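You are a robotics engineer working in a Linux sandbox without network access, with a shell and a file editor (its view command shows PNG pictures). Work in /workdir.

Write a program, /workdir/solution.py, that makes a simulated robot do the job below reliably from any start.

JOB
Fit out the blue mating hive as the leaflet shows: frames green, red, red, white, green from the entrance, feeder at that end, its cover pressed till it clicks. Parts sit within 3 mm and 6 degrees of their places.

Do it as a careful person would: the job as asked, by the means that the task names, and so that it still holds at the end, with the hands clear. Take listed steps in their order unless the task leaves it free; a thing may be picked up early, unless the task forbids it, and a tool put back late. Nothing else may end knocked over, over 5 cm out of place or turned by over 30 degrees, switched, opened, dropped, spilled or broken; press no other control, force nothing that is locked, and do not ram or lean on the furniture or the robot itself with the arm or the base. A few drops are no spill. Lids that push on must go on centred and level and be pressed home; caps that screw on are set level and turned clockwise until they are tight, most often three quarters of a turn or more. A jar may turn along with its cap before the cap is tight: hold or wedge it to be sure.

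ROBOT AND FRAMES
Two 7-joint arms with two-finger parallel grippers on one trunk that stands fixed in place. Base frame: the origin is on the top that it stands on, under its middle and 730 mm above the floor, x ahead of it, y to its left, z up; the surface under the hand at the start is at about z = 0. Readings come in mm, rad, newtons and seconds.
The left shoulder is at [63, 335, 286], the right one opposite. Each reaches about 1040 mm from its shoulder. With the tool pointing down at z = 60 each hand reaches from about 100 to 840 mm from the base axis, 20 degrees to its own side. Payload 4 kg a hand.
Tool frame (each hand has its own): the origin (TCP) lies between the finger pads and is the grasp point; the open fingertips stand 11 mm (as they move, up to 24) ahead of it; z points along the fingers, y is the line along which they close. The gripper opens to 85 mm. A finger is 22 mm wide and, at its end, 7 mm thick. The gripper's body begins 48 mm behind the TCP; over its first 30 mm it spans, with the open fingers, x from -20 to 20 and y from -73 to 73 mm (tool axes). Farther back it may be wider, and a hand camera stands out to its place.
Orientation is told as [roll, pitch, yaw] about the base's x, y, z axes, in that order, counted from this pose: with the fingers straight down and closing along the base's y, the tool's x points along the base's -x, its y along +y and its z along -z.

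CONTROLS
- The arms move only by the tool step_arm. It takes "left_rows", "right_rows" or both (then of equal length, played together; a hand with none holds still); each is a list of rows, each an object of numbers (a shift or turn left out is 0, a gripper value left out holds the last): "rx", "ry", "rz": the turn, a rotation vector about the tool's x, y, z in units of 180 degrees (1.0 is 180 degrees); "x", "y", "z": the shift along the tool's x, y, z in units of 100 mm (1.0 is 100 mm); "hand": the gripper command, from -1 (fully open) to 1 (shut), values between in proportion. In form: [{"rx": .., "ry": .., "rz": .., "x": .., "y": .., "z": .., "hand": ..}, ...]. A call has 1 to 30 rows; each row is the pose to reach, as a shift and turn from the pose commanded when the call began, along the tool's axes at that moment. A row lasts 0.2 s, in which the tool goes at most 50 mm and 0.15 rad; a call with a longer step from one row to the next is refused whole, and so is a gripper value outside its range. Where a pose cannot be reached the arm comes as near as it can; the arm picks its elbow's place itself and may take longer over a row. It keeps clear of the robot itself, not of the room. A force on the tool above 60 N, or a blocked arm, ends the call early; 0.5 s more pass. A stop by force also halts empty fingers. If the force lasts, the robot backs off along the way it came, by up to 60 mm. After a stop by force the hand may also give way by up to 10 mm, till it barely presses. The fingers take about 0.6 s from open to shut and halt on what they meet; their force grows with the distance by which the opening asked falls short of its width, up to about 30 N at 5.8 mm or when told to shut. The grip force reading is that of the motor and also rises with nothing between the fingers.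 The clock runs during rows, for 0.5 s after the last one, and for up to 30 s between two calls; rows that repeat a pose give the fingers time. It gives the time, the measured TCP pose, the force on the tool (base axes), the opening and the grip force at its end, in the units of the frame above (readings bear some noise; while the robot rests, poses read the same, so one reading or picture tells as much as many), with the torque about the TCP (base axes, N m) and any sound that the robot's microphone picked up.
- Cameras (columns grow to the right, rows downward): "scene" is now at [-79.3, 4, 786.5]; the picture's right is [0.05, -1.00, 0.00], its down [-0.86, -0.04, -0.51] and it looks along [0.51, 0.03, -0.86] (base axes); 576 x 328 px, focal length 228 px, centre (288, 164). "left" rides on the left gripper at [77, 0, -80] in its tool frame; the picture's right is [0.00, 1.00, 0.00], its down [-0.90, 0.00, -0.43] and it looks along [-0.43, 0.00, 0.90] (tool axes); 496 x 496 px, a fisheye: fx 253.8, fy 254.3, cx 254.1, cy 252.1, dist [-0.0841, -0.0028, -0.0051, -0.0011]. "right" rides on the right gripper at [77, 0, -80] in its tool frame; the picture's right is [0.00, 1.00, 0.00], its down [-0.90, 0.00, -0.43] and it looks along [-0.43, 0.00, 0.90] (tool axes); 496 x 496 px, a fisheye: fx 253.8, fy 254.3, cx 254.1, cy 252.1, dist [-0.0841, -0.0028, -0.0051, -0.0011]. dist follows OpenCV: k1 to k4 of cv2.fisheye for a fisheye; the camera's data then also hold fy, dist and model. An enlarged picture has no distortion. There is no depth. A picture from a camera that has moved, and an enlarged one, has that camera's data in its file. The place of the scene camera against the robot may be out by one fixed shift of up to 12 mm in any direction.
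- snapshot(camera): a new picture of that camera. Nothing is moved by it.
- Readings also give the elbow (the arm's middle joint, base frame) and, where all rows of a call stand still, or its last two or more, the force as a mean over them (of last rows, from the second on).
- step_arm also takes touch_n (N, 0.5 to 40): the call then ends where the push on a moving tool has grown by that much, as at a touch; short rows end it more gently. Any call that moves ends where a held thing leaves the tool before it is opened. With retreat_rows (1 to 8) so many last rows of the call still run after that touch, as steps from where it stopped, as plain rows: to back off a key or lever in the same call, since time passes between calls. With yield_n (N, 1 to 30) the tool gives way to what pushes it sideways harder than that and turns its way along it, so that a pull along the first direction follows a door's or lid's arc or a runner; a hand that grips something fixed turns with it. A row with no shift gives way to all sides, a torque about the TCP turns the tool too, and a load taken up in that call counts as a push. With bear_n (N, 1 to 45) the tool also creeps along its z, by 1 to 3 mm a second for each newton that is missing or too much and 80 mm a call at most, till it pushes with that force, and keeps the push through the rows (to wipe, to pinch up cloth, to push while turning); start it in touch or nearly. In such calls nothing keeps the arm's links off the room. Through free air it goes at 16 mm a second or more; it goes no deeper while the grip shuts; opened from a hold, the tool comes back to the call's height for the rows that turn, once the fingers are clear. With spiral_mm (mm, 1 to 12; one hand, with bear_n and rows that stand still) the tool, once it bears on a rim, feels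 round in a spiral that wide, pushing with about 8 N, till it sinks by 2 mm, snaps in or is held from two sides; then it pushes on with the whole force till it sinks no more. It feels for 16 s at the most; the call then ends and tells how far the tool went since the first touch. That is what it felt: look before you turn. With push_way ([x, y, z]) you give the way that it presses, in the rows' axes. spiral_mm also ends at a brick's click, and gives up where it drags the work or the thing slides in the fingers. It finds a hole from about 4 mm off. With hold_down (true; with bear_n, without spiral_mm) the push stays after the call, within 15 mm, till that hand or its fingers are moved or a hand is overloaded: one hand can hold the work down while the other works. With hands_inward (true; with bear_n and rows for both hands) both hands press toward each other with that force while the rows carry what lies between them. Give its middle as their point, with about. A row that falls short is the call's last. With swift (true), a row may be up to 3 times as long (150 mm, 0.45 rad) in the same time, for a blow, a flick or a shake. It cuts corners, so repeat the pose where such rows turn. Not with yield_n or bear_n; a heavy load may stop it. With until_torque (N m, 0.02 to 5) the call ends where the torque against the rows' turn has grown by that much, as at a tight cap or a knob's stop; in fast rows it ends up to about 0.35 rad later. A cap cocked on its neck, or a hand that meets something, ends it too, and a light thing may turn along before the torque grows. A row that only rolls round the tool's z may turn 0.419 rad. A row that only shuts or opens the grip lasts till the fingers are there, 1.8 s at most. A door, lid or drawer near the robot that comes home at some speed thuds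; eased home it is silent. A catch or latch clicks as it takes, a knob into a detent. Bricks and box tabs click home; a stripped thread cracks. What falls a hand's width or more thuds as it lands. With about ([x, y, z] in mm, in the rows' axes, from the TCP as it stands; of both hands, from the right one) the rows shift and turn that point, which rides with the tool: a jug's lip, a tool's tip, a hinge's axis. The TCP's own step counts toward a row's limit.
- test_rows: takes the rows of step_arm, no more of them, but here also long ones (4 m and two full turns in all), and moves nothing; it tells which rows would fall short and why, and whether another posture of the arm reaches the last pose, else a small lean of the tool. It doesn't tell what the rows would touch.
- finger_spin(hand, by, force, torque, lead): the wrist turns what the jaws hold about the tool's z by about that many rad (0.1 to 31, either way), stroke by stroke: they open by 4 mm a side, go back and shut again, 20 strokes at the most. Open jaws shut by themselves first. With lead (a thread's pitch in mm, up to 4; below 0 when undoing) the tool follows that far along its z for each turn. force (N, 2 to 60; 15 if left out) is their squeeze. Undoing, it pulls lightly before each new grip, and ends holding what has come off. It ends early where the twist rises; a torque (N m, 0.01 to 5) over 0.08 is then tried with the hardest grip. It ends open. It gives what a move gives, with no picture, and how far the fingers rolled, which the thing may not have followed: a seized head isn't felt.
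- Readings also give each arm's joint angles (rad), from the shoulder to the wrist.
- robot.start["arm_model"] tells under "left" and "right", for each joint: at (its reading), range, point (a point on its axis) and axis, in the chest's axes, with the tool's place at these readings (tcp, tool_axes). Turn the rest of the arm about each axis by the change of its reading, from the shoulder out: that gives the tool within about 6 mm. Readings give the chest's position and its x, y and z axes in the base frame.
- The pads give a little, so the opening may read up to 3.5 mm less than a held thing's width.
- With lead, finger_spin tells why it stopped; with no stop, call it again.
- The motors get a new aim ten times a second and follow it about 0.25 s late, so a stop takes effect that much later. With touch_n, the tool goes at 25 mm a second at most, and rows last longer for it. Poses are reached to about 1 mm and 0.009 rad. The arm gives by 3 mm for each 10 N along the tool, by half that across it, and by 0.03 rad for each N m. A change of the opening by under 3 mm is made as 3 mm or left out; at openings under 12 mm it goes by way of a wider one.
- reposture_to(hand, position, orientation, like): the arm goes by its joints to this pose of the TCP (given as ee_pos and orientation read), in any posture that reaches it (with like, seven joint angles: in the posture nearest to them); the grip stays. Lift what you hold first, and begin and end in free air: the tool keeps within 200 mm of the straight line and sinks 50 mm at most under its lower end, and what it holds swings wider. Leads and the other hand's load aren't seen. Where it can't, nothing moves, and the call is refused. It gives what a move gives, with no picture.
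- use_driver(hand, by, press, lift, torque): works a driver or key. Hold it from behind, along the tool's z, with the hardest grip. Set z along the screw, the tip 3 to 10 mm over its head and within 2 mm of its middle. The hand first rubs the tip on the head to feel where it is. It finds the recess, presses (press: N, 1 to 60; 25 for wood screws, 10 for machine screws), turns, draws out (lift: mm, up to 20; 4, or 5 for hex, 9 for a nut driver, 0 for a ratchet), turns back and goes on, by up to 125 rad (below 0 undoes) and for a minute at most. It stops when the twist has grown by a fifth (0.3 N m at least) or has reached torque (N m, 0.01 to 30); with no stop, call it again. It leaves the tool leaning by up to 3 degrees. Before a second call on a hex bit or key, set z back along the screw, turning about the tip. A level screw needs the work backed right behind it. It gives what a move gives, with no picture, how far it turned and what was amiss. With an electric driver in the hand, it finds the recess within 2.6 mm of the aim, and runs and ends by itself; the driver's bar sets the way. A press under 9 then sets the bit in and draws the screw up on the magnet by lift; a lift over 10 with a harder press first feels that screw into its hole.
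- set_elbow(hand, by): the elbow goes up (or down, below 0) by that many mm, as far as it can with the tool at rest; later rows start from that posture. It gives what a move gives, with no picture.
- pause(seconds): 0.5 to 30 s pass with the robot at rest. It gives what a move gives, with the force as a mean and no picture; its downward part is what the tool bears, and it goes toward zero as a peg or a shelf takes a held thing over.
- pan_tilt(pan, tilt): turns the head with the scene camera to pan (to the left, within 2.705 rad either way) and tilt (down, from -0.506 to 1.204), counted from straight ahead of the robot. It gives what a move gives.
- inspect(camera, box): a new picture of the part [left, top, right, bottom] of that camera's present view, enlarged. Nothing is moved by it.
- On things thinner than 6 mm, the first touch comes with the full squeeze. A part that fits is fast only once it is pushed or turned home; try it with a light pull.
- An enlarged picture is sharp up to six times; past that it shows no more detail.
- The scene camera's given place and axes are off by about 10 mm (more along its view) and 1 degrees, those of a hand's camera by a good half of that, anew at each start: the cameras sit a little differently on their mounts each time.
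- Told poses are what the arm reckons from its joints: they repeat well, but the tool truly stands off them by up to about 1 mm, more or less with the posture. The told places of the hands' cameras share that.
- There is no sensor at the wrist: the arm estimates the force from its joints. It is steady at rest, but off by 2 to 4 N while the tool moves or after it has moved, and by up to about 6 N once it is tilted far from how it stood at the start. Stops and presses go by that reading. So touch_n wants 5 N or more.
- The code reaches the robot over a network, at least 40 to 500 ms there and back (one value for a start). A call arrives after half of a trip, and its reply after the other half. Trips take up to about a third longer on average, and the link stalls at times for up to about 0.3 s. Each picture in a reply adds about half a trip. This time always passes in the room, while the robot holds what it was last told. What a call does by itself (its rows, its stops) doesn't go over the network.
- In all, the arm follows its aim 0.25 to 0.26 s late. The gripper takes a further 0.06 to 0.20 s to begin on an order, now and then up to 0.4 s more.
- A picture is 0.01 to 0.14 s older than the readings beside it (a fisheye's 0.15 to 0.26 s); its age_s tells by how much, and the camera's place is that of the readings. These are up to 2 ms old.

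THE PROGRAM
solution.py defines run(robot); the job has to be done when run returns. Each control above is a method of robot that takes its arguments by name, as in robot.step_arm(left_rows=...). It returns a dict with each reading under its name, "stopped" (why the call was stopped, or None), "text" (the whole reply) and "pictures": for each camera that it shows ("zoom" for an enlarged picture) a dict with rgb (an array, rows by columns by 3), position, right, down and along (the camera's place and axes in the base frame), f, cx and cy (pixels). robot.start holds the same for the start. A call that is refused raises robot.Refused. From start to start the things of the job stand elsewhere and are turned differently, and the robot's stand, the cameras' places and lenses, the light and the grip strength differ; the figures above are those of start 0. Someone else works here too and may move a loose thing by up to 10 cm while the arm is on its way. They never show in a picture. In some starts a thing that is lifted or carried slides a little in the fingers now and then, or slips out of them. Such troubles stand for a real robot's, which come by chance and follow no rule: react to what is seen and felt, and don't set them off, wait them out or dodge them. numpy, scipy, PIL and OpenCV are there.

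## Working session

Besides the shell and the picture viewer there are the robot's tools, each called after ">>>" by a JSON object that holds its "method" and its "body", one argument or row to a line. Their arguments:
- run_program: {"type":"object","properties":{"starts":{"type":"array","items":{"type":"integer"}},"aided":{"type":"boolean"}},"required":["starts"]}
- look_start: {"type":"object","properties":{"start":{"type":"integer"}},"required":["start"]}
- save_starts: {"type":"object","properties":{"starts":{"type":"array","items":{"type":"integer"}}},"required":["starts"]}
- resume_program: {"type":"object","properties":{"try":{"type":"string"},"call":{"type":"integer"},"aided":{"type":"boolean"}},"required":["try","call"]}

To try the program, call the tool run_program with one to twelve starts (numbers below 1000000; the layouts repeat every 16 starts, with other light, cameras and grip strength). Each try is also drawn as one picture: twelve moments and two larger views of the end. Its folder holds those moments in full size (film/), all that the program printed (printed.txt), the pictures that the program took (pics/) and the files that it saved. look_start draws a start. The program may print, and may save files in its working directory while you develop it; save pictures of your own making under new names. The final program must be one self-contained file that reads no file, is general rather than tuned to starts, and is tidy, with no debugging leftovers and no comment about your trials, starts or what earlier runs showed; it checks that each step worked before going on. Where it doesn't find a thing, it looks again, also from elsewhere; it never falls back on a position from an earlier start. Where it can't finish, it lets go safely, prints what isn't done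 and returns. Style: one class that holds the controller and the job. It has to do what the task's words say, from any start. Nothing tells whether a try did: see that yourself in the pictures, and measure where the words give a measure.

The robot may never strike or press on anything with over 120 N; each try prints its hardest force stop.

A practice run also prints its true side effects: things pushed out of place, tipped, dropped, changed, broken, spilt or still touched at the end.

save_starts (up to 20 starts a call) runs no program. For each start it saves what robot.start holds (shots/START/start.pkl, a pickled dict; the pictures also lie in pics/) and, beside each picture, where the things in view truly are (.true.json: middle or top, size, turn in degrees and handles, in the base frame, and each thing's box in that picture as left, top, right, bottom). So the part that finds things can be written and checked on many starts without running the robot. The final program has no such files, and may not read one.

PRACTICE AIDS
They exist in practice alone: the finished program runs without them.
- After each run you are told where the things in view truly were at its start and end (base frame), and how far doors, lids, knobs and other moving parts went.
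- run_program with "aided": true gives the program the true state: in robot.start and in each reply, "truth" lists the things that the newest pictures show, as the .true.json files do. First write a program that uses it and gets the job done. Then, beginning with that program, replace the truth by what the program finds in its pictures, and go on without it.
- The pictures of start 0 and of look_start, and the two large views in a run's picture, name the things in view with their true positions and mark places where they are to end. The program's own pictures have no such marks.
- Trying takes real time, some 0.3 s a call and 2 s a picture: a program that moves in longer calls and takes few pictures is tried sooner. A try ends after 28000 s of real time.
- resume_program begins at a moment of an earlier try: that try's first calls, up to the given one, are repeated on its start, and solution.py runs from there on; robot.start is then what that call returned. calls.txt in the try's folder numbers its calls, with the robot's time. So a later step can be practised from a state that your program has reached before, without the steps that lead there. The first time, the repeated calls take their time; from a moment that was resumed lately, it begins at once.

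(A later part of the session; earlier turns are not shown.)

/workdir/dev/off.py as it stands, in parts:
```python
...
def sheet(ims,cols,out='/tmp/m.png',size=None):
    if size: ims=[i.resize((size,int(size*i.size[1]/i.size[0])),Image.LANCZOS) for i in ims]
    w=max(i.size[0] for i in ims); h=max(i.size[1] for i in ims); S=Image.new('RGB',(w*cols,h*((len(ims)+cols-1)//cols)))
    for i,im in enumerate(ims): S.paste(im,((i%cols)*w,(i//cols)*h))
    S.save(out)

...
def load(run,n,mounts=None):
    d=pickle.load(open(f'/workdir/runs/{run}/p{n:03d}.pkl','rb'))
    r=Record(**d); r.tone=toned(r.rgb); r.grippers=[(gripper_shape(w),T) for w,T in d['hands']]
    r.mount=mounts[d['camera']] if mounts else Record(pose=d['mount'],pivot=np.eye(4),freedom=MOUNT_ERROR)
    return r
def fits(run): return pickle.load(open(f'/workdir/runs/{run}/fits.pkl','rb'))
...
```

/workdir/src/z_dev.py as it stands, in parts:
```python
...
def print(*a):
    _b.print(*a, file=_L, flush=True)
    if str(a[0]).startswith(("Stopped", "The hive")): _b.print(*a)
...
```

```bash
cd /workdir && sed -n '421,$p' src/c_robot.py; cat src/z_dev.py; cat build.sh; cat dev/off.py; cat /tmp/ed.py
```

```text
                    break
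        return best and best[1:]

    def pick(self, hand, thing, pictures, hold, up):
        """Takes a part and brings it up. Tells if it is in the hand."""
        kind, seen = thing.part, thing.pose
        self.move(hand, up @ hold, speed=BRISK)
        self.grip(hand, kind.width + 2 * kind.room)
        self.move(hand, shift(z=HOVER) @ thing.pose @ hold)
        close = self.picture(hand, apply(thing.pose, kind.mark.centre), 0.7 * kind.focus)
        fit([close], [[thing]], self.assembly(), roam=5)
        if thing.support > TRACKED and misfit(kind, thing.pose, nearest_twin(kind, seen, thing.pose)) < 5:
            fit(pictures + [close], [[thing]], self.assembly(), roam=3)
            if kind.twins == ROUND:
                thing.pose = nearest_twin(kind, thing.pose, seen)
            self.move(hand, shift(z=24) @ thing.pose @ hold)
            if self.lower(hand, 24) < 2.5:
                self.grip(hand, 0)
            if not self.holds(hand, kind):
                self.grip(hand, kind.width + 2 * kind.room)
            thing.grip = inverse(self.tool(hand)) @ thing.pose
            self.rise(hand, HOVER, STEADY / 2)
        self.move(hand, up @ hold)
        return self.holds(hand, kind)

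    def measure_grip(self, hand, thing, goal):
        """Looks how a part sits in the hand, and where the hive is. Tells if both were seen."""
        kind, tool = thing.part, self.tool(hand)
        thing.pose, thing.sunk = tool @ thing.grip, -1
        thing.pivot = inverse(thing.grip) @ shift(z=finger_lead(kind.width) - PINCH_DEPTH)
        thing.freedom = (6, 0.7, 6, min(kind.sway, 0.5), kind.sway, 0.5)
        seen = self.holds(hand, kind) and self.watch(hand, thing, apply(goal, kind.mark.centre))
        if seen:
            thing.grip = inverse(tool) @ thing.pose
        return seen

    def aim_for(self, hand, thing, goal):
        """The tool's pose that brings a held part to a goal."""
        return nearest_twin(thing.part, goal, self.tool(hand) @ thing.grip) @ inverse(thing.grip)

    def line_up(self, hand, thing, taker, offset, play):
        """Brings a held part to a pose in its taker's frame, by sight. Tells if it is there."""
        for _ in range(4):
            if not self.measure_grip(hand, thing, world(taker) @ offset):
                return False
            aim = self.aim_for(hand, thing, world(taker) @ offset)
            correction = misfit(thing.part, self.aims[hand] @ thing.grip, aim @ thing.grip)
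            self.rise(hand, max(place(aim @ thing.grip)[2] - place(thing.pose)[2] - 3, 0))
            self.move(hand, aim, speed=2 * GENTLE)
            if correction < play:
                return True
        return False

    def insert(self, hand, thing, taker, seat):
        """Lowers a held part into its seat. Tells if it is there and may be let go."""
        kind = thing.part
        standoff = 8 if kind is GATE else 0
        clear = shift(0, standoff, self.carry_height() - (world(taker) @ seat)[2, 3]) @ seat
        near = shift(z=kind.near) @ seat

        def height(over=seat):
            return (inverse(world(taker) @ over) @ self.tool(hand) @ thing.grip)[2, 3]

        def aim(offset):
            return self.aim_for(hand, thing, world(taker) @ offset)

        def home():
            return -3.5 < height() < kind.short and self.holds(hand, kind)

        lined_up = False
        for _ in range(ATTEMPTS):
            if not self.holds(hand, kind):
                return False
            if lined_up:
                self.rise(hand, -height(near), 2 * GENTLE)
            else:
                self.rise(hand, max(-height(clear), 0))
                self.move(hand, aim(clear))
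                self.post(self.other(hand))
                if not self.line_up(hand, thing, taker, clear, 4.0) or self.lower(hand, height(near) - standoff) > 3:
                    continue
                self.move(hand, aim(shift(z=standoff) @ near), aim(near), speed=2 * GENTLE)
            lined_up = self.line_up(hand, thing, taker, near, 1.0)
            if not lined_up:
                continue
            self.lower(hand, height() + 5, CREEP)
            if not home() and self.measure_grip(hand, thing, world(taker) @ seat) and height() >= kind.short:
                self.press(hand, 10, spiral_mm=3)
                self.measure_grip(hand, thing, world(taker) @ seat)
            if home():
                return True
        return False

    def close_cover(self, hand):
        """Presses the cover that the hand holds on the feeder till it clicks."""
        clicked = any(self.press(hand, force, 3.0) for force in (30, 45, 45))
        self.press(hand, 4, 2.0)
        return clicked

    def let_go(self, hand, kind):
        self.move(hand, self.tool(hand))
        self.grip(hand, kind.width + kind.room)
        self.rise(hand, 25, STEADY / 2)
        self.rise(hand, 45)
        self.grip(hand, OPEN)

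    def put_back(self, hand, thing, origin, up):
        """Sets a held part down again where it came from."""
        pose = self.tool(hand) @ thing.grip
        self.rise(hand, max(up[2, 3] - pose[2, 3], 0))
        to_tool = inverse(thing.grip)
        self.move(hand, up @ to_tool, shift(z=max(HOVER, thing.part.sunk + 10)) @ origin @ to_tool)
        self.lower(hand, max(HOVER, thing.part.sunk + 10) + 3)
        self.grip(hand, thing.part.width + thing.part.room)
        self.rise(hand, HOVER)
        self.move(hand, up @ to_tool)

    def confirm(self, hand, thing, taker, seat):
        """Looks whether a part that was let go sits in its seat, and if so counts it to the hive."""
        kind = thing.part
        goal = inverse(self.hive.pose) @ nearest_twin(kind, world(taker) @ seat, thing.pose)
        sway = min(kind.sway, 1.0)
        rider = body(kind, goal, (4, 4, 6, sway, sway, 4), self.hive)
        if not self.watch(hand, rider, apply(world(rider), kind.mark.centre)):
            return False
        goal = nearest_twin(kind, inverse(self.hive.pose) @ world(taker) @ seat, rider.pose)
        middle = shift(z=kind.mark.centre[2] / 2)
        error = between(goal @ middle, rider.pose @ middle)
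        if length(error[:3]) > 2.8 or length(error[3:]) > 5:
            return False
        error = between(goal @ rider.pivot, rider.pose @ rider.pivot)
        rider.pose, rider.freedom = goal @ shift(*error[:2]) @ turn(z=error[5]), SEATED
        self.fitted.append(rider)
        return True

    def fit_part(self, kind, taker, seat):
        """Does one step of the leaflet."""
        expected = chosen = None
        for _ in range(ATTEMPTS):
            hand, thing, picture = self.search(kind, expected, chosen)
            expected = apply(thing.pose, kind.mark.centre)
            plan = self.plan(hand, thing, world(taker) @ seat)
            chosen = None if plan else self.other(hand)
            if not plan or not self.pick(hand, thing, [picture], *plan):
                continue
            origin, inserted = thing.pose, False
            try:
                inserted = self.insert(hand, thing, taker, seat)
            finally:
                if not inserted and self.holds(hand, kind):
                    self.put_back(hand, thing, origin, plan[1])
            if not inserted:
                continue
            clicked = kind is not COVER or self.close_cover(hand)
            self.let_go(hand, kind)
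            if clicked and self.confirm(hand, thing, taker, seat):
                return
            expected = apply(world(taker) @ seat, kind.mark.centre)
        raise RuntimeError(f"the {kind.name} would not go into its place")

    def work(self):
        try:
            for hand in HANDS:
                self.rise(hand, max(EYE_HEIGHT - self.aims[hand][2, 3], 0), BRISK)
            self.survey()
            for _ in range(3):
                if self.hive is None:
                    self.calibrate()
            if self.hive is None:
                raise RuntimeError("the cameras could not be calibrated on the hive")
            for kind, taker, seat in STEPS:
                self.fit_part(kind, next(thing for thing in self.assembly() if thing.part is taker), seat)
            print("The hive is fitted out.")
        except (RuntimeError, self.robot.Refused) as trouble:
            missing = ", ".join(kind.name for kind, _, _ in STEPS[len(self.fitted):])
            print(f"Stopped, as {trouble}. Not fitted: {missing}.")
        for hand in HANDS:
            self.park(hand)


def run(robot):
    HiveFitter(robot).work()


import pickle as _pickle, time as _time, functools as _ft
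np.set_printoptions(precision=2, suppress=True, linewidth=200)
_D = Record(n=0, me=None, depth=0, pics={}, log=[])
import builtins as _b
_L = open("log.txt", "w")
def print(*a):
    _b.print(*a, file=_L, flush=True)
    if str(a[0]).startswith(("Stopped", "The hive")): _b.print(*a)
_B = shift(456, -39, 0) @ turn(z=-45)
def _t(): return "%6.1f" % _D.me.state["time_s"]
def _ab(T): return between(_B, T)
def _rel(a, b):
    w = inverse(a) @ b
    return np.r_[w[:3, 3], np.degrees([-w[1, 2], w[0, 2]]), bearing(w[:, 0])]
def _wrap(name, after):
    f = getattr(HiveFitter, name)
    @_ft.wraps(f)
    def g(self, *a, **k):
        _D.me = self
        r = f(self, *a, **k)
        after(self, r, *a, **k)
        return r
    setattr(HiveFitter, name, g)
def _call(self, r, control, **k):
    _D.n += 1
    heard = [l for l in r["text"].splitlines() if l.startswith("heard")]
    if r.get("stopped") or heard or "spiral_mm" in k or "bear_n" in k:
        print(_t(), "   #%d" % _D.n, control, {a: b for a, b in k.items() if a in ("bear_n", "spiral_mm")}, (r.get("stopped") or "").replace("the force on the tool changed by as much as was asked", "TOUCH").split("; the commanded")[0][:150], heard)
_wrap("call", _call)
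def _pic(self, r, camera, point, radius):
    _D.n += 1
    r.index = _D.n; r.camera = camera
    _pickle.dump({k: v for k, v in vars(r).items() if k not in ("tone", "mount", "grippers")} | dict(mount=r.mount.pose, hands=[(self.state[h + "_grip_width"], self.tool(h)) for h in HANDS]), open("p%03d.pkl" % _D.n, "wb"))
_wrap("picture", _pic)
_fit = fit
def fit(pictures, groups, screens=(), roam=10.0, mounts=()):
    def desc(t): return dict(name=t.part.name, pose=t.pose.copy(), pivot=t.pivot.copy(), freedom=t.freedom, child=t.parent is not None, sunk=t.sunk, world=world(t), support=t.support)
    before = [[desc(t) for t in g] for g in groups]
    _fit(pictures, groups, screens, roam, mounts)
    _D.log.append(dict(n=_D.n, pics=[p.index for p in pictures], before=before, after=[[desc(t) for t in g] for g in groups], screens=[desc(t) for t in screens], roam=roam))
_wrap("recognise", lambda s, r, p, k: print(_t(), "recognise", k.name, "p%d" % p.index, "at", _ab(shift(*p.point))[:2], r and (round(r.support, 2), _ab(r.pose))))
_wrap("calibrate", lambda s, r: print(_t(), "calibrated", [round(f["after"][0][0]["support"], 2) for f in _D.log[-19::4] + _D.log[-2:]], s.hive and _ab(s.hive.pose), [between(MOUNT, s.mounts[h].pose) for h in HANDS]))
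_wrap("plan", lambda s, r, h, t, g: print(_t(), "plan", h, r and ("tool yaw", round(bearing(-(t.pose @ r[0])[:, 0])), "lean", round(180 - tilt(t.pose @ r[0]), 1), "up", _ab(r[1])[:3])))
_wrap("pick", lambda s, r, h, t, *a: print(_t(), "pick #%d" % _D.n, r, round(t.support, 2), _ab(t.pose), s.state[h + "_grip_width"], s.state[h + "_grasp_force"]))
_wrap("lower", lambda s, r, h, d, *a: print(_t(), "  lower %.1f left %.1f" % (d, r), s.state[h + "_wrist_force"]))
_wrap("refind_hive", lambda s, r, p: print(_t(), "REFIND hive", _ab(s.hive.pose)))
def _watch(s, r, h, t, f):
    slide = between(inverse(t.pivot) @ inverse(t.grip) @ t.pivot @ inverse(t.pivot), np.eye(4))[:0] if False else (between(s.tool(h) @ t.grip @ t.pivot, t.pose @ t.pivot) if hasattr(t, "grip") else "")
    print(_t(), "  watch #%d" % _D.n, r, "sup %.2f %.2f" % (s.hive.support, t.support), "hive", _ab(s.hive.pose)[[0, 1, 2, 5]], "rel", _rel(s.hive.pose, world(t)), "slide", slide)
_wrap("watch", _watch)
_wrap("insert", lambda s, r, h, t, *a: print(_t(), "insert #%d" % _D.n, r, _rel(s.hive.pose, s.tool(h) @ t.grip)))
_wrap("confirm", lambda s, r, h, t, *a: print(_t(), "CONFIRM #%d" % _D.n, t.part.name, r))
_wrap("put_back", lambda s, r, *a: print(_t(), "PUT BACK"))
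def _move(s, r, h, *g, **k):
    if not r and "touch_n" not in k: print(_t(), "   MOVE SHORT", h, between(s.tool(h), g[-1]), s.state[h + "_joint angles"], s.state[h + "_wrist_force"])
_wrap("move", _move)
def _travel(s, r, h, g):
    e = between(s.tool(h), g)
    if length(e[:3]) > 21 or length(e[3:]) > 6 or abs(s.state[h + "_joint angles"][2]) > .6: print(_t(), "   TRAVEL", h, e, s.state[h + "_joint angles"])
_wrap("travel", _travel)
_fp = HiveFitter.fit_part
class _Drop(Exception): pass
def _ins(s, r, h, t, *a):
    if not r and not s.holds(h, t.part): _D.dropped = (h, s.tool(h) @ t.grip, t.part); raise _Drop()
_wrap("insert", _ins)
def _pk(s, r, h, t, *a):
    if not r and _D.left: _D.dropped = (h, s.tool(h) @ t.grip, t.part); raise _Drop()
_wrap("pick", _pk)
def _cl(s, r, c, **k):
    if "left the tool" in (r.get("stopped") or ""): _D.left = True
_wrap("call", _cl)
def _fit_part(s, kind, taker, seat):
    _D.left = False
    try: _fp(s, kind, taker, seat)
    except _Drop:
        h, T, k = _D.dropped
        print(_t(), "NOTE dropped", k.name, _ab(T)[:3], "width", s.state[h + "_grip_width"])
        s.grip(h, OPEN)
        point = place(T) * (1, 1, 0) + (0, 0, 60)
        s.make_way(h, point)
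        for aside, slant in ((0, 0), (0, 30), (110, 25), (-110, 25)):
            v = s.first_reachable(h, (view_pose(point, bearing(s.shoulder(h) - point) + aside, slant * f, 380) for f in (1, .6, .2)))
            if v is not None:
                s.travel(h, v); p = s.picture(h, point, 190); print(_t(), "NOTE look", p.index)
        if kind in (CROWN, FEEDER): raise RuntimeError("taker dropped")
HiveFitter.fit_part = _fit_part
def run(robot):
    t = _time.process_time()
    try:
        HiveFitter(robot).work()
    finally:
        _pickle.dump(_D.log, open("fits.pkl", "wb"))
        print("cpu", _time.process_time() - t, "calls", _D.n)
#!/bin/sh
cd /workdir
if [ "$1" = clean ]; then cat src/a_head.py src/b_sight.py src/c_robot.py > solution.py; else cat src/a_head.py src/b_sight.py src/c_robot.py src/z_dev.py > solution.py; fi
python3 -c "import ast;ast.parse(open('/workdir/solution.py').read())" && wc -l solution.py
import pickle,glob,sys,time
exec(open('/workdir/src/a_head.py').read()+open('/workdir/src/b_sight.py').read())
from PIL import Image, ImageDraw
np.set_printoptions(precision=2,suppress=True,linewidth=170)
def mkmount(c): return Record(pose=shift(*(np.array([77,0,-79.7])+c[:3]))@turn(*c[3:])@shift(*-place(MOUNT))@MOUNT,pivot=np.eye(4),freedom=MOUNT_ERROR)
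M0={'right':mkmount(np.array([-1,-6.9,-5.33,-.24,-.12,0])),'left':mkmount(np.array([0,-2.7,3.88,.33,.37,-.48]))}
def toned(rgb): return cv2.GaussianBlur(np.sqrt(rgb.astype(np.float32)+10),(0,0),0.6)
def old(n,w=85,mounts=M0):
    s=pickle.load(open(glob.glob(f'/workdir/runs/00[5-8]_start0/{n}.pkl')[0],'rb'))
    T=camera_pose(s)@inverse(MOUNT); T[:3,3]=s['tool'][0]
    return Record(rgb=s['rgb'],tone=toned(s['rgb']),f=s['f'],centre=np.array([s['cx'],s['cy']]),pose=T,mount=mounts[s['hand']],grippers=[(gripper_shape(w),T)],grain=.22)
def Wp(a,b,z,yaw=0): return shift(456,-39,0)@turn(z=-45)@shift(a,b,z)@turn(z=yaw)
def abz(T): return between(Wp(0,0,0),T)
def draw(pic,things,screens=(),k=1):
    im=Image.fromarray(pic.rgb).resize((int(pic.rgb.shape[1]*k),int(pic.rgb.shape[0]*k)),Image.BICUBIC); D=ImageDraw.Draw(im); cam=pic.pose@pic.mount.pose
    solids=pic.grippers+[(t.part.shape,world(t)) for t in (*things,*screens)]
    for t in things:
        P,u,n,d,c,pl=visible_edges(pic,cam,t,solids)
        if not len(P): continue
        o=edge_offsets(pic,u,n,c,0,3)
        for a,b in zip(u*k,o):
            D.ellipse([a[0]-1.3,a[1]-1.3,a[0]+.7,a[1]+.7],fill=(0,255,0) if abs(b)<1.3 else (0,255,255) if abs(b)<3.1 else (255,0,255))
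    return im
def sheet(ims,cols,out='/tmp/m.png',size=None):
    if size: ims=[i.resize((size,int(size*i.size[1]/i.size[0])),Image.LANCZOS) for i in ims]
    w=max(i.size[0] for i in ims); h=max(i.size[1] for i in ims); S=Image.new('RGB',(w*cols,h*((len(ims)+cols-1)//cols)))
    for i,im in enumerate(ims): S.paste(im,((i%cols)*w,(i//cols)*h))
    S.save(out)

KINDS={k.name:k for k in (HIVE,GATE,GREEN_FRAME,RED_FRAME,WHITE_FRAME,CROWN,CAGE,FEEDER,GUARD,COVER,ROOF)}
def load(run,n,mounts=None):
    d=pickle.load(open(f'/workdir/runs/{run}/p{n:03d}.pkl','rb'))
    r=Record(**d); r.tone=toned(r.rgb); r.grippers=[(gripper_shape(w),T) for w,T in d['hands']]
    r.mount=mounts[d['camera']] if mounts else Record(pose=d['mount'],pivot=np.eye(4),freedom=MOUNT_ERROR)
    return r
def fits(run): return pickle.load(open(f'/workdir/runs/{run}/fits.pkl','rb'))
def revive(rec,which='before',mounts=None,run=None):
    hive=None
    def mk(d):
        t=body(KINDS[d['name']],d['pose'].copy(),d['freedom'],sunk=d['sunk']); t.pivot=d['pivot']; t.child=d['child']; t.support=d['support']; return t
    groups=[[mk(d) for d in g] for g in rec[which]]; screens=[mk(d) for d in rec['screens']]
    al=[t for g in groups for t in g]+screens
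    hive=next((t for t in al if t.part is HIVE),None)
    for t in al:
        if t.child: t.parent=hive
    return groups,screens,hive
def show(run,rec,k=1,which='after'):
    g,s,h=revive(rec,which)
    return [draw(load(run,n),[t for x in g for t in x],s,k) for n in rec['pics']]
A,B,C,D='/workdir/src/a_head.py','/workdir/src/b_sight.py','/workdir/src/c_robot.py','/workdir/src/z_dev.py'
def sub(path, old, new):
    s=open(path).read()
    assert s.count(old)==1, (s.count(old), old)
    open(path,'w').write(s.replace(old,new))
def method(name, new, path=C):
    import re
    s=open(path).read()
    m=re.search(r'^    def %s\(.*?(?=^    def |^    @|^    # |^\ndef )'%name, s, re.S|re.M)
    assert m, name
    open(path,'w').write(s[:m.start()]+(new.strip('\n')+'\n\n' if new else '')+s[m.end():])
def function(name, new, path):
    import re
    s=open(path).read()
    m=re.search(r'^def %s\(.*?(?=^\S|\Z)'%name, s, re.S|re.M)
    assert m, name
    open(path,'w').write(s[:m.start()]+(new.strip('\n')+'\n\n\n' if new else '')+s[m.end():])
```

```bash
cd /workdir && ls runs | tail -20; ls dev; ls runs/012_start30 | head -20; cat dev/anom.py; cat dev/log.sh; nproc; free -g
```

```text
009_start3
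010_start0
011_start0
011_start13
011_start21
011_start22
011_start23
011_start3
012_start24
012_start25
012_start26
012_start27
012_start28
012_start29
012_start30
012_start31
012_start32
012_start33
012_start34
012_start35
anom.py
base.py
e1.py
geo.py
log.sh
m1.py
m2.py
m3.py
m4.py
m5.py
m6.py
m7.py
meas.py
mont.py
off.py
tri.py
calls.txt
film
film.png
fits.pkl
log.txt
p005.pkl
p006.pkl
p007.pkl
p008.pkl
p009.pkl
p010.pkl
p012.pkl
p014.pkl
p016.pkl
p018.pkl
p020.pkl
p022.pkl
p025.pkl
p027.pkl
p029.pkl
import sys,re,glob,os
def nums(s): return [float(x) for x in re.findall(r'-?\d+\.?\d*(?:e-?\d+)?',s)]
for R in sys.argv[1:]:
  for d in sorted(glob.glob(f'/workdir/runs/{R}*')):
    print('==',os.path.basename(d))
    f=d+'/log.txt' if os.path.exists(d+'/log.txt') else d+'/printed.txt'
    part='';n=0;nones=0
    for l in open(f):
        l=re.sub(r' +',' ',l.replace('np.float64','').replace('array','')).replace('[ ','[').replace(' ]',']').strip()
        show=False
        if 'recognise' in l:
            part=l.split('recognise ')[1].split(' p')[0]
            if l.endswith('None'): nones+=1
            else:
                s=nums(l.split('] (')[1])[0]
                show=nones>1 or s<.75
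                if show: l+=' after %d misses'%nones
                nones=0
        elif 'watch' in l:
            sl=nums(l.split('slide')[1]); su=nums(l.split('sup')[1])[:2]
            show='False' in l or min(su)<.62 or (sl and (max(map(abs,sl[:3]))>2.5 or max(map(abs,sl[3:]))>2.5))
        elif any(k in l for k in ('False','left the tool','thud','PUT','REFIND','spiral','Stopped','Error','Traceback','TRAVEL','fitted out','NOTE','force')) : show=True
        elif 'MOVE SHORT' in l: show=max(map(abs,nums(l.split('[')[1])[:3]))>5
        elif 'calibrated' in l: show=min(nums(l.split(']')[0])[1:6])<.7; l=l.split(']')[0]
        if show and not (part=='roof' and os.environ.get('NOROOF')):
            print(part[:6].ljust(6),l[:175])
#!/bin/sh
# usage: log.sh RUN [from] [to]
sed 's/np.float64//g; s/array//g; s/  */ /g; s/\[ /[/g; s/ \]/]/g' /workdir/runs/$1/log.txt | awk -v a=${2:-0} -v b=${3:-99999} '($1+0>=a && $1+0<=b) || $1+0==0' | cut -c1-200
2
               total        used        free      shared  buff/cache   available
Mem:               3           0           3           0           0           3
Swap:              0           0           0
```

View /workdir/start0/pics/000_scene.png

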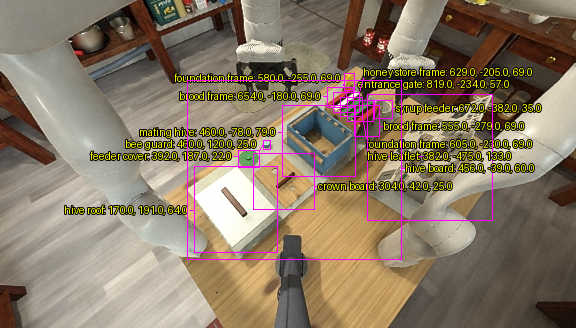

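```bash
cd /workdir && python3 dev/anom.py 012 | cut -c1-170
```

```text
== 012_start24
entran 153.1 #66 step_arm {'bear_n': 10, 'spiral_mm': 3} stopped in row 1 (right hand): it sank and bears again, or is held from two sides []
entran 153.1 watch #68 True sup 0.73 0.82 hive [31.51 -40.92 10.42 0.58] rel [-0.1 96.87 7.98 -1.86 1.11 1.] slide [-4.31 -1.1 2.63 0.17 -0.39 -0.8]
roof   The hive is fitted out.
== 012_start25
hive   25.4 recognise hive p12 at [27.18 -17.75] ((0.65), ([30.57, -40.25, 21.2 , -0.01, -0.01, -0.11])) after 0 misses
green  160.7 watch #85 True sup 0.98 0.87 hive [30.6 -39.86 11.37 -0.05] rel [0.38 69.08 154.6 -0.26 -0.5 -179.89] slide [-0.23 0.36 3.18 -0.38 0.42 -0.25]
red fr 211.7 watch #121 True sup 0.97 0.90 hive [30.8 -39.86 11.35 -0.11] rel [0.95 32.65 151.96 -0.97 -0.06 -179.75] slide [1.3 0.98 5.6 -0.96 0.07 0.04]
white  312.9 watch #189 True sup 0.96 0.90 hive [31.08 -39.73 11.48 -0.26] rel [-0.47 -34.71 153.67 -0.07 -0.07 -179.83] slide [-0.22 0.2 5.47 -0.16 0.2 -0.11]
roof   The hive is fitted out.
== 012_start26
red fr 233.3 watch #150 True sup 0.99 0.95 hive [30.06 -39.71 11.43 0.16] rel [1.51 -1.79 155.09 -0.34 -0.23 -179.67] slide [0.84 0.17 3.14 -0.36 0.11 -0.]
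bee gu 482.0 recognise bee guard p339 at [6.72 -71.06] ((0.64), ([-59.09, -177.26, 12.31, -0. , 0. , -12.14])) after 0 misses
bee gu 489.7 pick #344 False 0.07 [-63.96 -178.07 13.37 -0. 0. -14.29] 42.0 0.2
bee gu 511.0 recognise bee guard p354 at [10.61 41.01] ((0.8), ([-38.99, 48.81, 11.01, -0.01, 0. , 72.19])) after 2 misses
bee gu 517.2 #357 step_arm {} stopped in row 6 (right hand): the force on the tool passed its limit at 82 N (the readings are from after the stop) []
bee gu 517.2 MOVE SHORT right [1.37 -1.82 84.93 -0.97 0.4 0.24] [0.553, 0.698, -0.293, 1.346, 0.206, 1.145, 1.178] [1.7, 2.2, 4.8]
bee gu 518.5 pick #359 False 0.32 [-39.25 49.59 10.92 -0.01 0. 54.6] 47.5 0.1
bee gu 546.1 pick #372 False 0.96 [-110.15 114.72 11.27 -0. 0. 34.19] 41.5 0.1
roof   672.2 watch #456 True sup 0.72 0.82 hive [31.01 -39.52 10.75 0.35] rel [-0.73 0.86 201.73 0.07 -0.08 179.98] slide [0.8 -0.37 4.87 0.11 0.14 -0.12]
roof   The hive is fitted out.
== 012_start27
hive   27.4 recognise hive p12 at [8. -55.58] ((0.73), ([26.01, -33.06, 1.86, 0.01, 0.01, -0.07])) after 0 misses
entran 154.6 #72 step_arm {'bear_n': 10, 'spiral_mm': 3} stopped in row 1 (right hand): it sank and bears again, or is held from two sides []
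roof   The hive is fitted out.
== 012_start28
hive   23.8 recognise hive p12 at [35.27 -8.41] ((0.6), ([-1.2 , -38.71, 10.75, 0.04, -0.04, -89.87])) after 0 misses
hive   72.5 calibrated [(0.4), (0.26), (0.29), (0.31), (0.34), (0.33), (0.38)
hive   93.3 recognise hive p36 at [35.27 -8.41] ((0.71), ([26.45, -44.6 , -8.28, -0.02, -0.01, 178.17])) after 0 misses
hive   141.9 calibrated [(0.69), (0.62), (0.65), (0.78), (0.7), (0.86), (0.86)
entran 199.7 #98 step_arm {'bear_n': 10, 'spiral_mm': 3} stopped in row 1 (right hand): it sank and bears again, or is held from two sides []
entran 199.7 watch #100 True sup 0.57 0.67 hive [29.51 -40.07 11.36 -0.39] rel [0.62 96.37 6.87 -3.58 -1.21 0.61] slide [-3.76 0.57 5.17 -0.32 -0.81 0.1]
red fr 315.4 pick #187 False 0.25 [241.48 -87.87 31.19 0. -0. 179.11] 25.2 0.0
queen  526.5 watch #337 True sup 0.61 0.94 hive [30.57 -41.24 11.38 -0.31] rel [0.4 -54.44 173.81 -1.2 -0.32 3.29] slide [-0.43 1.07 0.41 -0.35 -1.2 -0.04]
bee gu 614.9 pick #397 False 0.97 [-110.32 114. 11.86 0. 0. 37.79] 42.4 0.0
roof   The hive is fitted out.
== 012_start29
entran 134.8 #63 step_arm {'bear_n': 10, 'spiral_mm': 3} stopped in row 1 (right hand): it sank and bears again, or is held from two sides []
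entran 134.8 watch #65 True sup 0.81 0.71 hive [32.22 -44.37 11.11 -0.1] rel [0.7 93.11 5.74 -3.9 -1.06 -0.39] slide [-6.58 0.42 4.33 0.04 -0.65 -0.02]
entran 137.0 watch #68 True sup 0.75 0.92 hive [32.15 -44.5 11.27 -0.24] rel [0.94 99.61 60.11 -2.67 -1.76 0.3] slide [6.2 -0.6 -4.41 -0.41 1.22 -0.61]
entran 155.9 #78 step_arm {'bear_n': 10, 'spiral_mm': 3} stopped in row 1 (right hand): it sank and bears again, or is held from two sides []
roof   The hive is fitted out.
== 012_start30
hive   25.5 recognise hive p12 at [23.01 -52.39] ((0.71), ([38.05, -36.15, -5.81, 0.01, -0.01, 0.02])) after 0 misses
hive   75.3 calibrated [(0.42), (0.45), (0.46), (0.62), (0.47), (0.56), (0.61)
hive   96.6 recognise hive p36 at [23.01 -52.39] ((0.62), ([28.5 , -44.95, 16.11, -0.04, -0. , 2.9])) after 0 misses
hive   146.6 calibrated [(0.87), (0.86), (0.86), (0.86), (0.62), (0.77), (0.86)
entran 177.2 #71 step_arm {} stopped in row 6 (right hand): the held thing left the tool ['heard: thud']
entran 177.2 pick #71 False 0.91 [394.79 105.11 10.32 -0.01 -0. -0.23] 0.0 31.9
entran 177.2 NOTE dropped entrance gate [350.4 99.52 170.62] width 0.0
entran 178.6 #72 step_arm {} ['heard: thud']
entran 180.1 #73 step_arm {} ['heard: thud']
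entran 180.1 MOVE SHORT right [7.5 1.21 -20.72 0.16 -0.23 0.05] [0.103, 1.145, -0.119, 0.021, -0.059, 1.749, 0.625] [-2.6, 0.7, -0.7]
entran 183.4 NOTE look 75
entran 185.5 NOTE look 77
feeder 536.9 #325 step_arm {} stopped in row 4 (right hand): the held thing left the tool []
feeder 538.7 pick #326 False 0.98 [395.46 -89.3 16.38 0. 0. 7.67] 0.0 30.0
feeder 538.7 NOTE dropped feeder [395.81 -88.6 185.98] width 0.0
feeder 545.1 NOTE look 330
feeder 548.7 NOTE look 332
feeder 555.0 NOTE look 334
feeder 566.2 NOTE look 336
feeder Stopped, as taker dropped. Not fitted: queen cage, feeder, bee guard, feeder cover, roof.
== 012_start31
white  304.6 watch #185 True sup 0.92 0.96 hive [30.5 -39.64 11.91 0.06] rel [-0.02 -34.62 153.91 0.1 -0.28 -179.91] slide [0.21 -0.13 4.2 -0.1 0.21 -0.13]
feeder 604.8 watch #388 True sup 0.82 0.93 hive [30.5 -39.55 12.24 0.26] rel [0.58 46.36 180.72 0.16 -0.32 -9.85] slide [-0.68 0.51 7.58 -0.01 0.12 -0.01]
roof   The hive is fitted out.
== 012_start32
hive   23.3 recognise hive p12 at [34.68 -50.97] ((0.61), ([-8.91, -35.23, 26.39, -0.02, 0.03, -89.57])) after 0 misses
hive   70.9 calibrated [(0.34), (0.35), (0.34), (0.38), (0.35), (0.3), (0.38)
hive   91.4 recognise hive p36 at [34.68 -50.97] ((0.64), ([1.57, -36.19, 9.47, 0.01, -0.02, -87.8])) after 0 misses
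hive   139.0 calibrated [(0.35), (0.32), (0.3), (0.36), (0.32), (0.31), (0.36)
hive   213.2 recognise hive p88 at [335.88 9.19] ((0.65), ([30.47, -54.23, -18.45, 0. , 0.01, 2.88])) after 8 misses
hive   261.1 calibrated [(0.52), (0.72), (0.47), (0.63), (0.46), (0.61), (0.71)
entran 292.9 watch #125 True sup 0.73 0.75 hive [27.75 -41.85 8.05 0.05] rel [5.09 112.87 178.98 -3.02 -0.55 0.26] slide [12.02 1.62 -14.24 -0.42 -3.27 -0.13]
entran 336.1 insert #161 False [-0.25 107.79 156.11 -0.31 0.06 0.24]
entran 348.2 PUT BACK
entran Stopped, as the entrance gate was not found. Not fitted: entrance gate, green frame, red frame, red frame, white frame, green frame, crown board, queen cage, feede
== 012_start33
red fr 243.8 watch #147 True sup 0.98 0.95 hive [29.81 -40.05 12.34 -0.04] rel [-2.32 -1.77 155.2 -0.86 -0.03 -179.91] slide [-2.6 0.24 3.38 -0.63 0.21 -0.06]
bee gu 529.0 pick #343 False 0.93 [-109.63 114.8 12.95 -0. 0.01 40.12] 42.6 0.0
bee gu 552.3 #358 step_arm {} stopped in row 4 (left hand): the held thing left the tool ['heard: thud']
bee gu 552.3 MOVE SHORT left [-65.74 72.65 -0.03 -0.25 -0.27 0.] [0.744, 0.518, 0.223, 1.429, -0.119, 1.208, -1.372] [1.3, 2.0, -3.1]
bee gu 552.3 insert #358 False [-77.99 108.42 188.4 0.18 0.25 4.65]
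bee gu 552.3 NOTE dropped bee guard [-48.32 68.78 200.23] width 0.0
bee gu 559.9 NOTE look 362
bee gu 564.3 NOTE look 364
bee gu 570.4 NOTE look 366
bee gu 581.5 NOTE look 368
roof   The hive is fitted out.
== 012_start34
entran 136.9 #75 step_arm {'bear_n': 10, 'spiral_mm': 3} stopped in row 1 (right hand): it sank and bears again, or is held from two sides []
entran 136.9 watch #77 True sup 0.60 0.71 hive [30.13 -40.37 9.41 0.68] rel [-0.63 99. 8.11 -2.07 0.32 0.75] slide [-1.85 -0.59 3.78 0.59 0.63 -0.8]
green  162.3 pick #95 False 0.94 [239.38 -29.23 18.75 0.01 -0. -179.38] 25.4 0.0
green  374.5 watch #249 True sup 0.97 0.96 hive [28.49 -39.83 10.79 0.46] rel [-0.49 -70.93 41.83 -0.66 0.23 -179.94] slide [-0.23 -0.06 6.44 -0.51 -0.09 -0.06]
crown  416.9 #276 step_arm {} stopped in row 6 (left hand): the held thing left the tool ['heard: thud']
crown  416.9 pick #276 False 0.98 [-165.64 -49.25 11.4 0.03 0.02 0.39] 0.0 22.7
crown  416.9 NOTE dropped crown board [-166.56 -49.12 168.96] width 0.0
crown  421.9 NOTE look 280
crown  425.1 NOTE look 282
crown  430.9 NOTE look 284
crown  441.7 NOTE look 286
crown  Stopped, as taker dropped. Not fitted: crown board, queen cage, feeder, bee guard, feeder cover, roof.
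== 012_start35
hive   78.2 calibrated [(0.84), (0.83), (0.83), (0.83), (0.66), (0.77), (0.84)
entran 142.1 #66 step_arm {'bear_n': 10, 'spiral_mm': 3} stopped in row 1 (right hand): it sank and bears again, or is held from two sides []
entran 142.1 watch #68 True sup 0.56 0.95 hive [29.76 -40.15 12.2 -0.41] rel [0.74 98.35 11.53 -2.7 -1.4 -0.33] slide [-0.6 -0.36 0.79 -0.03 -1.37 0.23]
bee gu 568.8 recognise bee guard p341 at [-47.58 47.49] ((0.9), ([-109.91, 115.04, 8.38, 0. , -0. , 31.82])) after 2 misses
roof   The hive is fitted out.
```

```bash
cd /workdir && for r in runs/011* runs/012*; do f=$r/log.txt; [ -f $f ] || f=$r/printed.txt; echo $r $(grep calibrated $f | tail -1 | sed 's/np.float64//g; s/array//g; s/  */ /g; s/[()]//g' | cut -c1-260); done; cat > dev/c1.py <<'E'
exec(open('/workdir/dev/off.py').read())
run=sys.argv[1]
F=fits(run)
rec=[f for f in F if len(f['pics'])>5][int(sys.argv[2])]
print(rec['pics'])
ims=[Image.fromarray(load(run,n).rgb) for n in rec['pics']]
sheet(ims,4,size=360)
print(ims[0].size)
E
python3 dev/c1.py 012_start30 0
```

```text
runs/011_start0 69.2 calibrated [0.87, 0.87, 0.87, 0.87, 0.64, 0.8, 0.87] [ 30.04 -40.18 11.77 -0.02 -0. -0.32] [[-2.46, -3.25, 3.65, 0.18, -0.09, -0.35], [-6.23, 2.45, -4.17, -0.19, 0.09, 0.36]]
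runs/011_start13 80.0 calibrated [0.86, 0.86, 0.86, 0.86, 0.86, 0.81, 0.86] [ 30.9 -40.46 11.7 -0.01 -0.03 -0.24] [[ 0.11, -3.8 , 4.12, 0.13, -0.11, 0.39], [-1.23, 1.45, -2.2 , -0.28, 0.13, 0.26]]
runs/011_start21 141.7 calibrated [0.86, 0.85, 0.71, 0.85, 0.72, 0.72, 0.86] [ 30.09 -40.01 12.09 -0.02 -0.01 -0.22] [[ 5.23, 1.97, 11.2 , -0.06, 0.3 , 0.29], [ 0.12, 1.91, -8.65, -0.41, -0.43, 0.38]]
runs/011_start22 84.7 calibrated [0.84, 0.84, 0.85, 0.85, 0.84, 0.81, 0.84] [ 29.96 -39.9 11.84 0. -0.04 -1.21] [[ 5.97, 2.75, -1.91, 0.43, -0.1 , 1.2 ], [ 4.83, -0.14, 4.39, -0.06, -0.58, 1.07]]
runs/011_start23 79.5 calibrated [0.8, 0.8, 0.8, 0.8, 0.8, 0.86, 0.87] [ 29.3 -39.42 11.9 0. -0.02 0.33] [[-5.39, -2.44, -4.81, -1. , -0.15, 0.31], [ 0.53, -1.8 , -4.1 , 0.01, -0.16, -0.03]]
runs/011_start3 72.2 calibrated [0.85, 0.85, 0.86, 0.86, 0.85, 0.81, 0.85] [ 29.48 -39.15 11.98 0.02 -0.03 -0.53] [[ 7.11, 1.49, 6.65, -0.23, 0.03, 0.86], [ 5.43, 4.93, 2.85, 0.59, -0.5 , -0.13]]
runs/012_start24 82.3 calibrated [0.81, 0.81, 0.81, 0.8, 0.8, 0.87, 0.87] [ 30.25 -40.22 10.94 -0.03 -0.03 0.5 ] [[-5.29, -4.03, 4.18, 0.68, 0.31, 0.12], [-1.99, 0.43, 4.96, 0.3 , 0.34, -0.61]]
runs/012_start25 76.9 calibrated [0.86, 0.86, 0.86, 0.86, 0.86, 0.79, 0.86] [ 30.2 -39.75 11.65 -0.02 -0.01 -0.18] [[ 2.38, 5.63, 12.01, 0.07, 0.51, -0.03], [ 1.6 , -1.16, 9.43, 0.25, -0.33, 0.1 ]]
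runs/012_start26 71.6 calibrated [0.85, 0.85, 0.85, 0.85, 0.85, 0.8, 0.85] [ 30.08 -39.98 10.94 -0. -0.01 0.05] [[-4.68, -0.07, -6.74, 0.72, -0.21, -0.04], [-2.34, 6.24, 1.35, -0.7 , -0.1 , 0.18]]
runs/012_start27 82.5 calibrated [0.84, 0.84, 0.84, 0.84, 0.84, 0.79, 0.84] [ 29.28 -39.05 12.16 0. 0.01 -0.78] [[ -3.2 , -3.13, -13.73, -0.18, 0.34, 0.1 ], [ 0.04, 5.35, -9.35, -0.21, 0.67, 0.89]]
runs/012_start28 141.9 calibrated [0.69, 0.62, 0.65, 0.78, 0.7, 0.86, 0.86] [ 29.61 -40.33 11.78 -0.02 -0.04 -0.29] [[-0.07, -0.49, 6.81, 0.32, 0.44, 0.72], [ 6.97, -4.99, -14.46, -0.11, -0.43, 0.28]]
runs/012_start29 72.0 calibrated [0.8, 0.8, 0.8, 0.8, 0.8, 0.86, 0.86] [ 30.5 -38.72 11.53 0.02 -0.03 0.15] [[-6.06, 3.46, -1.82, 0.13, 0.48, -0.48], [ 1.72, 0.16, 7.37, 0.27, 0.1 , -0.08]]
runs/012_start30 146.6 calibrated [0.87, 0.86, 0.86, 0.86, 0.62, 0.77, 0.86] [ 30.21 -39.49 11.92 -0.02 -0.03 -0.09] [[-0.87, -5.74, 4.23, -0.77, -0.85, 0.25], [ 0.15, -4.87, 11.82, 0.02, 0. , 0.25]]
runs/012_start31 75.7 calibrated [0.85, 0.85, 0.85, 0.85, 0.85, 0.81, 0.85] [ 30.27 -39.13 12.06 0.01 -0.02 0.02] [[-4.54, 3.68, -0.68, 0.04, 0.48, 0.3 ], [ 3.43, 4.3 , 2.09, -0.02, -0.05, -0.22]]
runs/012_start32 261.1 calibrated [0.52, 0.72, 0.47, 0.63, 0.46, 0.61, 0.71] [ 29.76 -40.69 9.76 -0.02 -0. 0.08] [[ 32.47, 30.43, -27.29, 4.58, -5.43, -1.74], [11.2 , -4.58, -7.88, -0.12, 0.02, 0.31]]
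runs/012_start33 73.2 calibrated [0.87, 0.87, 0.87, 0.87, 0.87, 0.81, 0.87] [ 29.86 -40.05 12.49 -0.01 -0.02 -0.02] [[-3.02, 6.18, -9.17, 0.33, -0.39, 0.16], [ 4.16, -0.13, -0.14, -0.1 , 0.36, 0.32]]
runs/012_start34 72.7 calibrated [0.74, 0.74, 0.74, 0.74, 0.74, 0.86, 0.86] [ 29.15 -39.23 11. 0.02 -0.02 0.51] [[ 1.89, 2.3 , 1.73, -0.18, -0.47, -0.31], [-0.44, -4.5 , -1.9 , 0.35, -0.17, -0.61]]
runs/012_start35 78.2 calibrated [0.84, 0.83, 0.83, 0.83, 0.66, 0.77, 0.84] [ 30.4 -40.49 12.42 -0.01 -0.01 -0.37] [[ 1.28, -3.16, 5.93, -0.26, -0.33, 0.44], [-0.66, -1.31, -4.49, -0.44, -0.38, -0.43]]
[12, 14, 16, 18, 20, 22, 25, 27, 29, 31, 33]
(496, 496)
```

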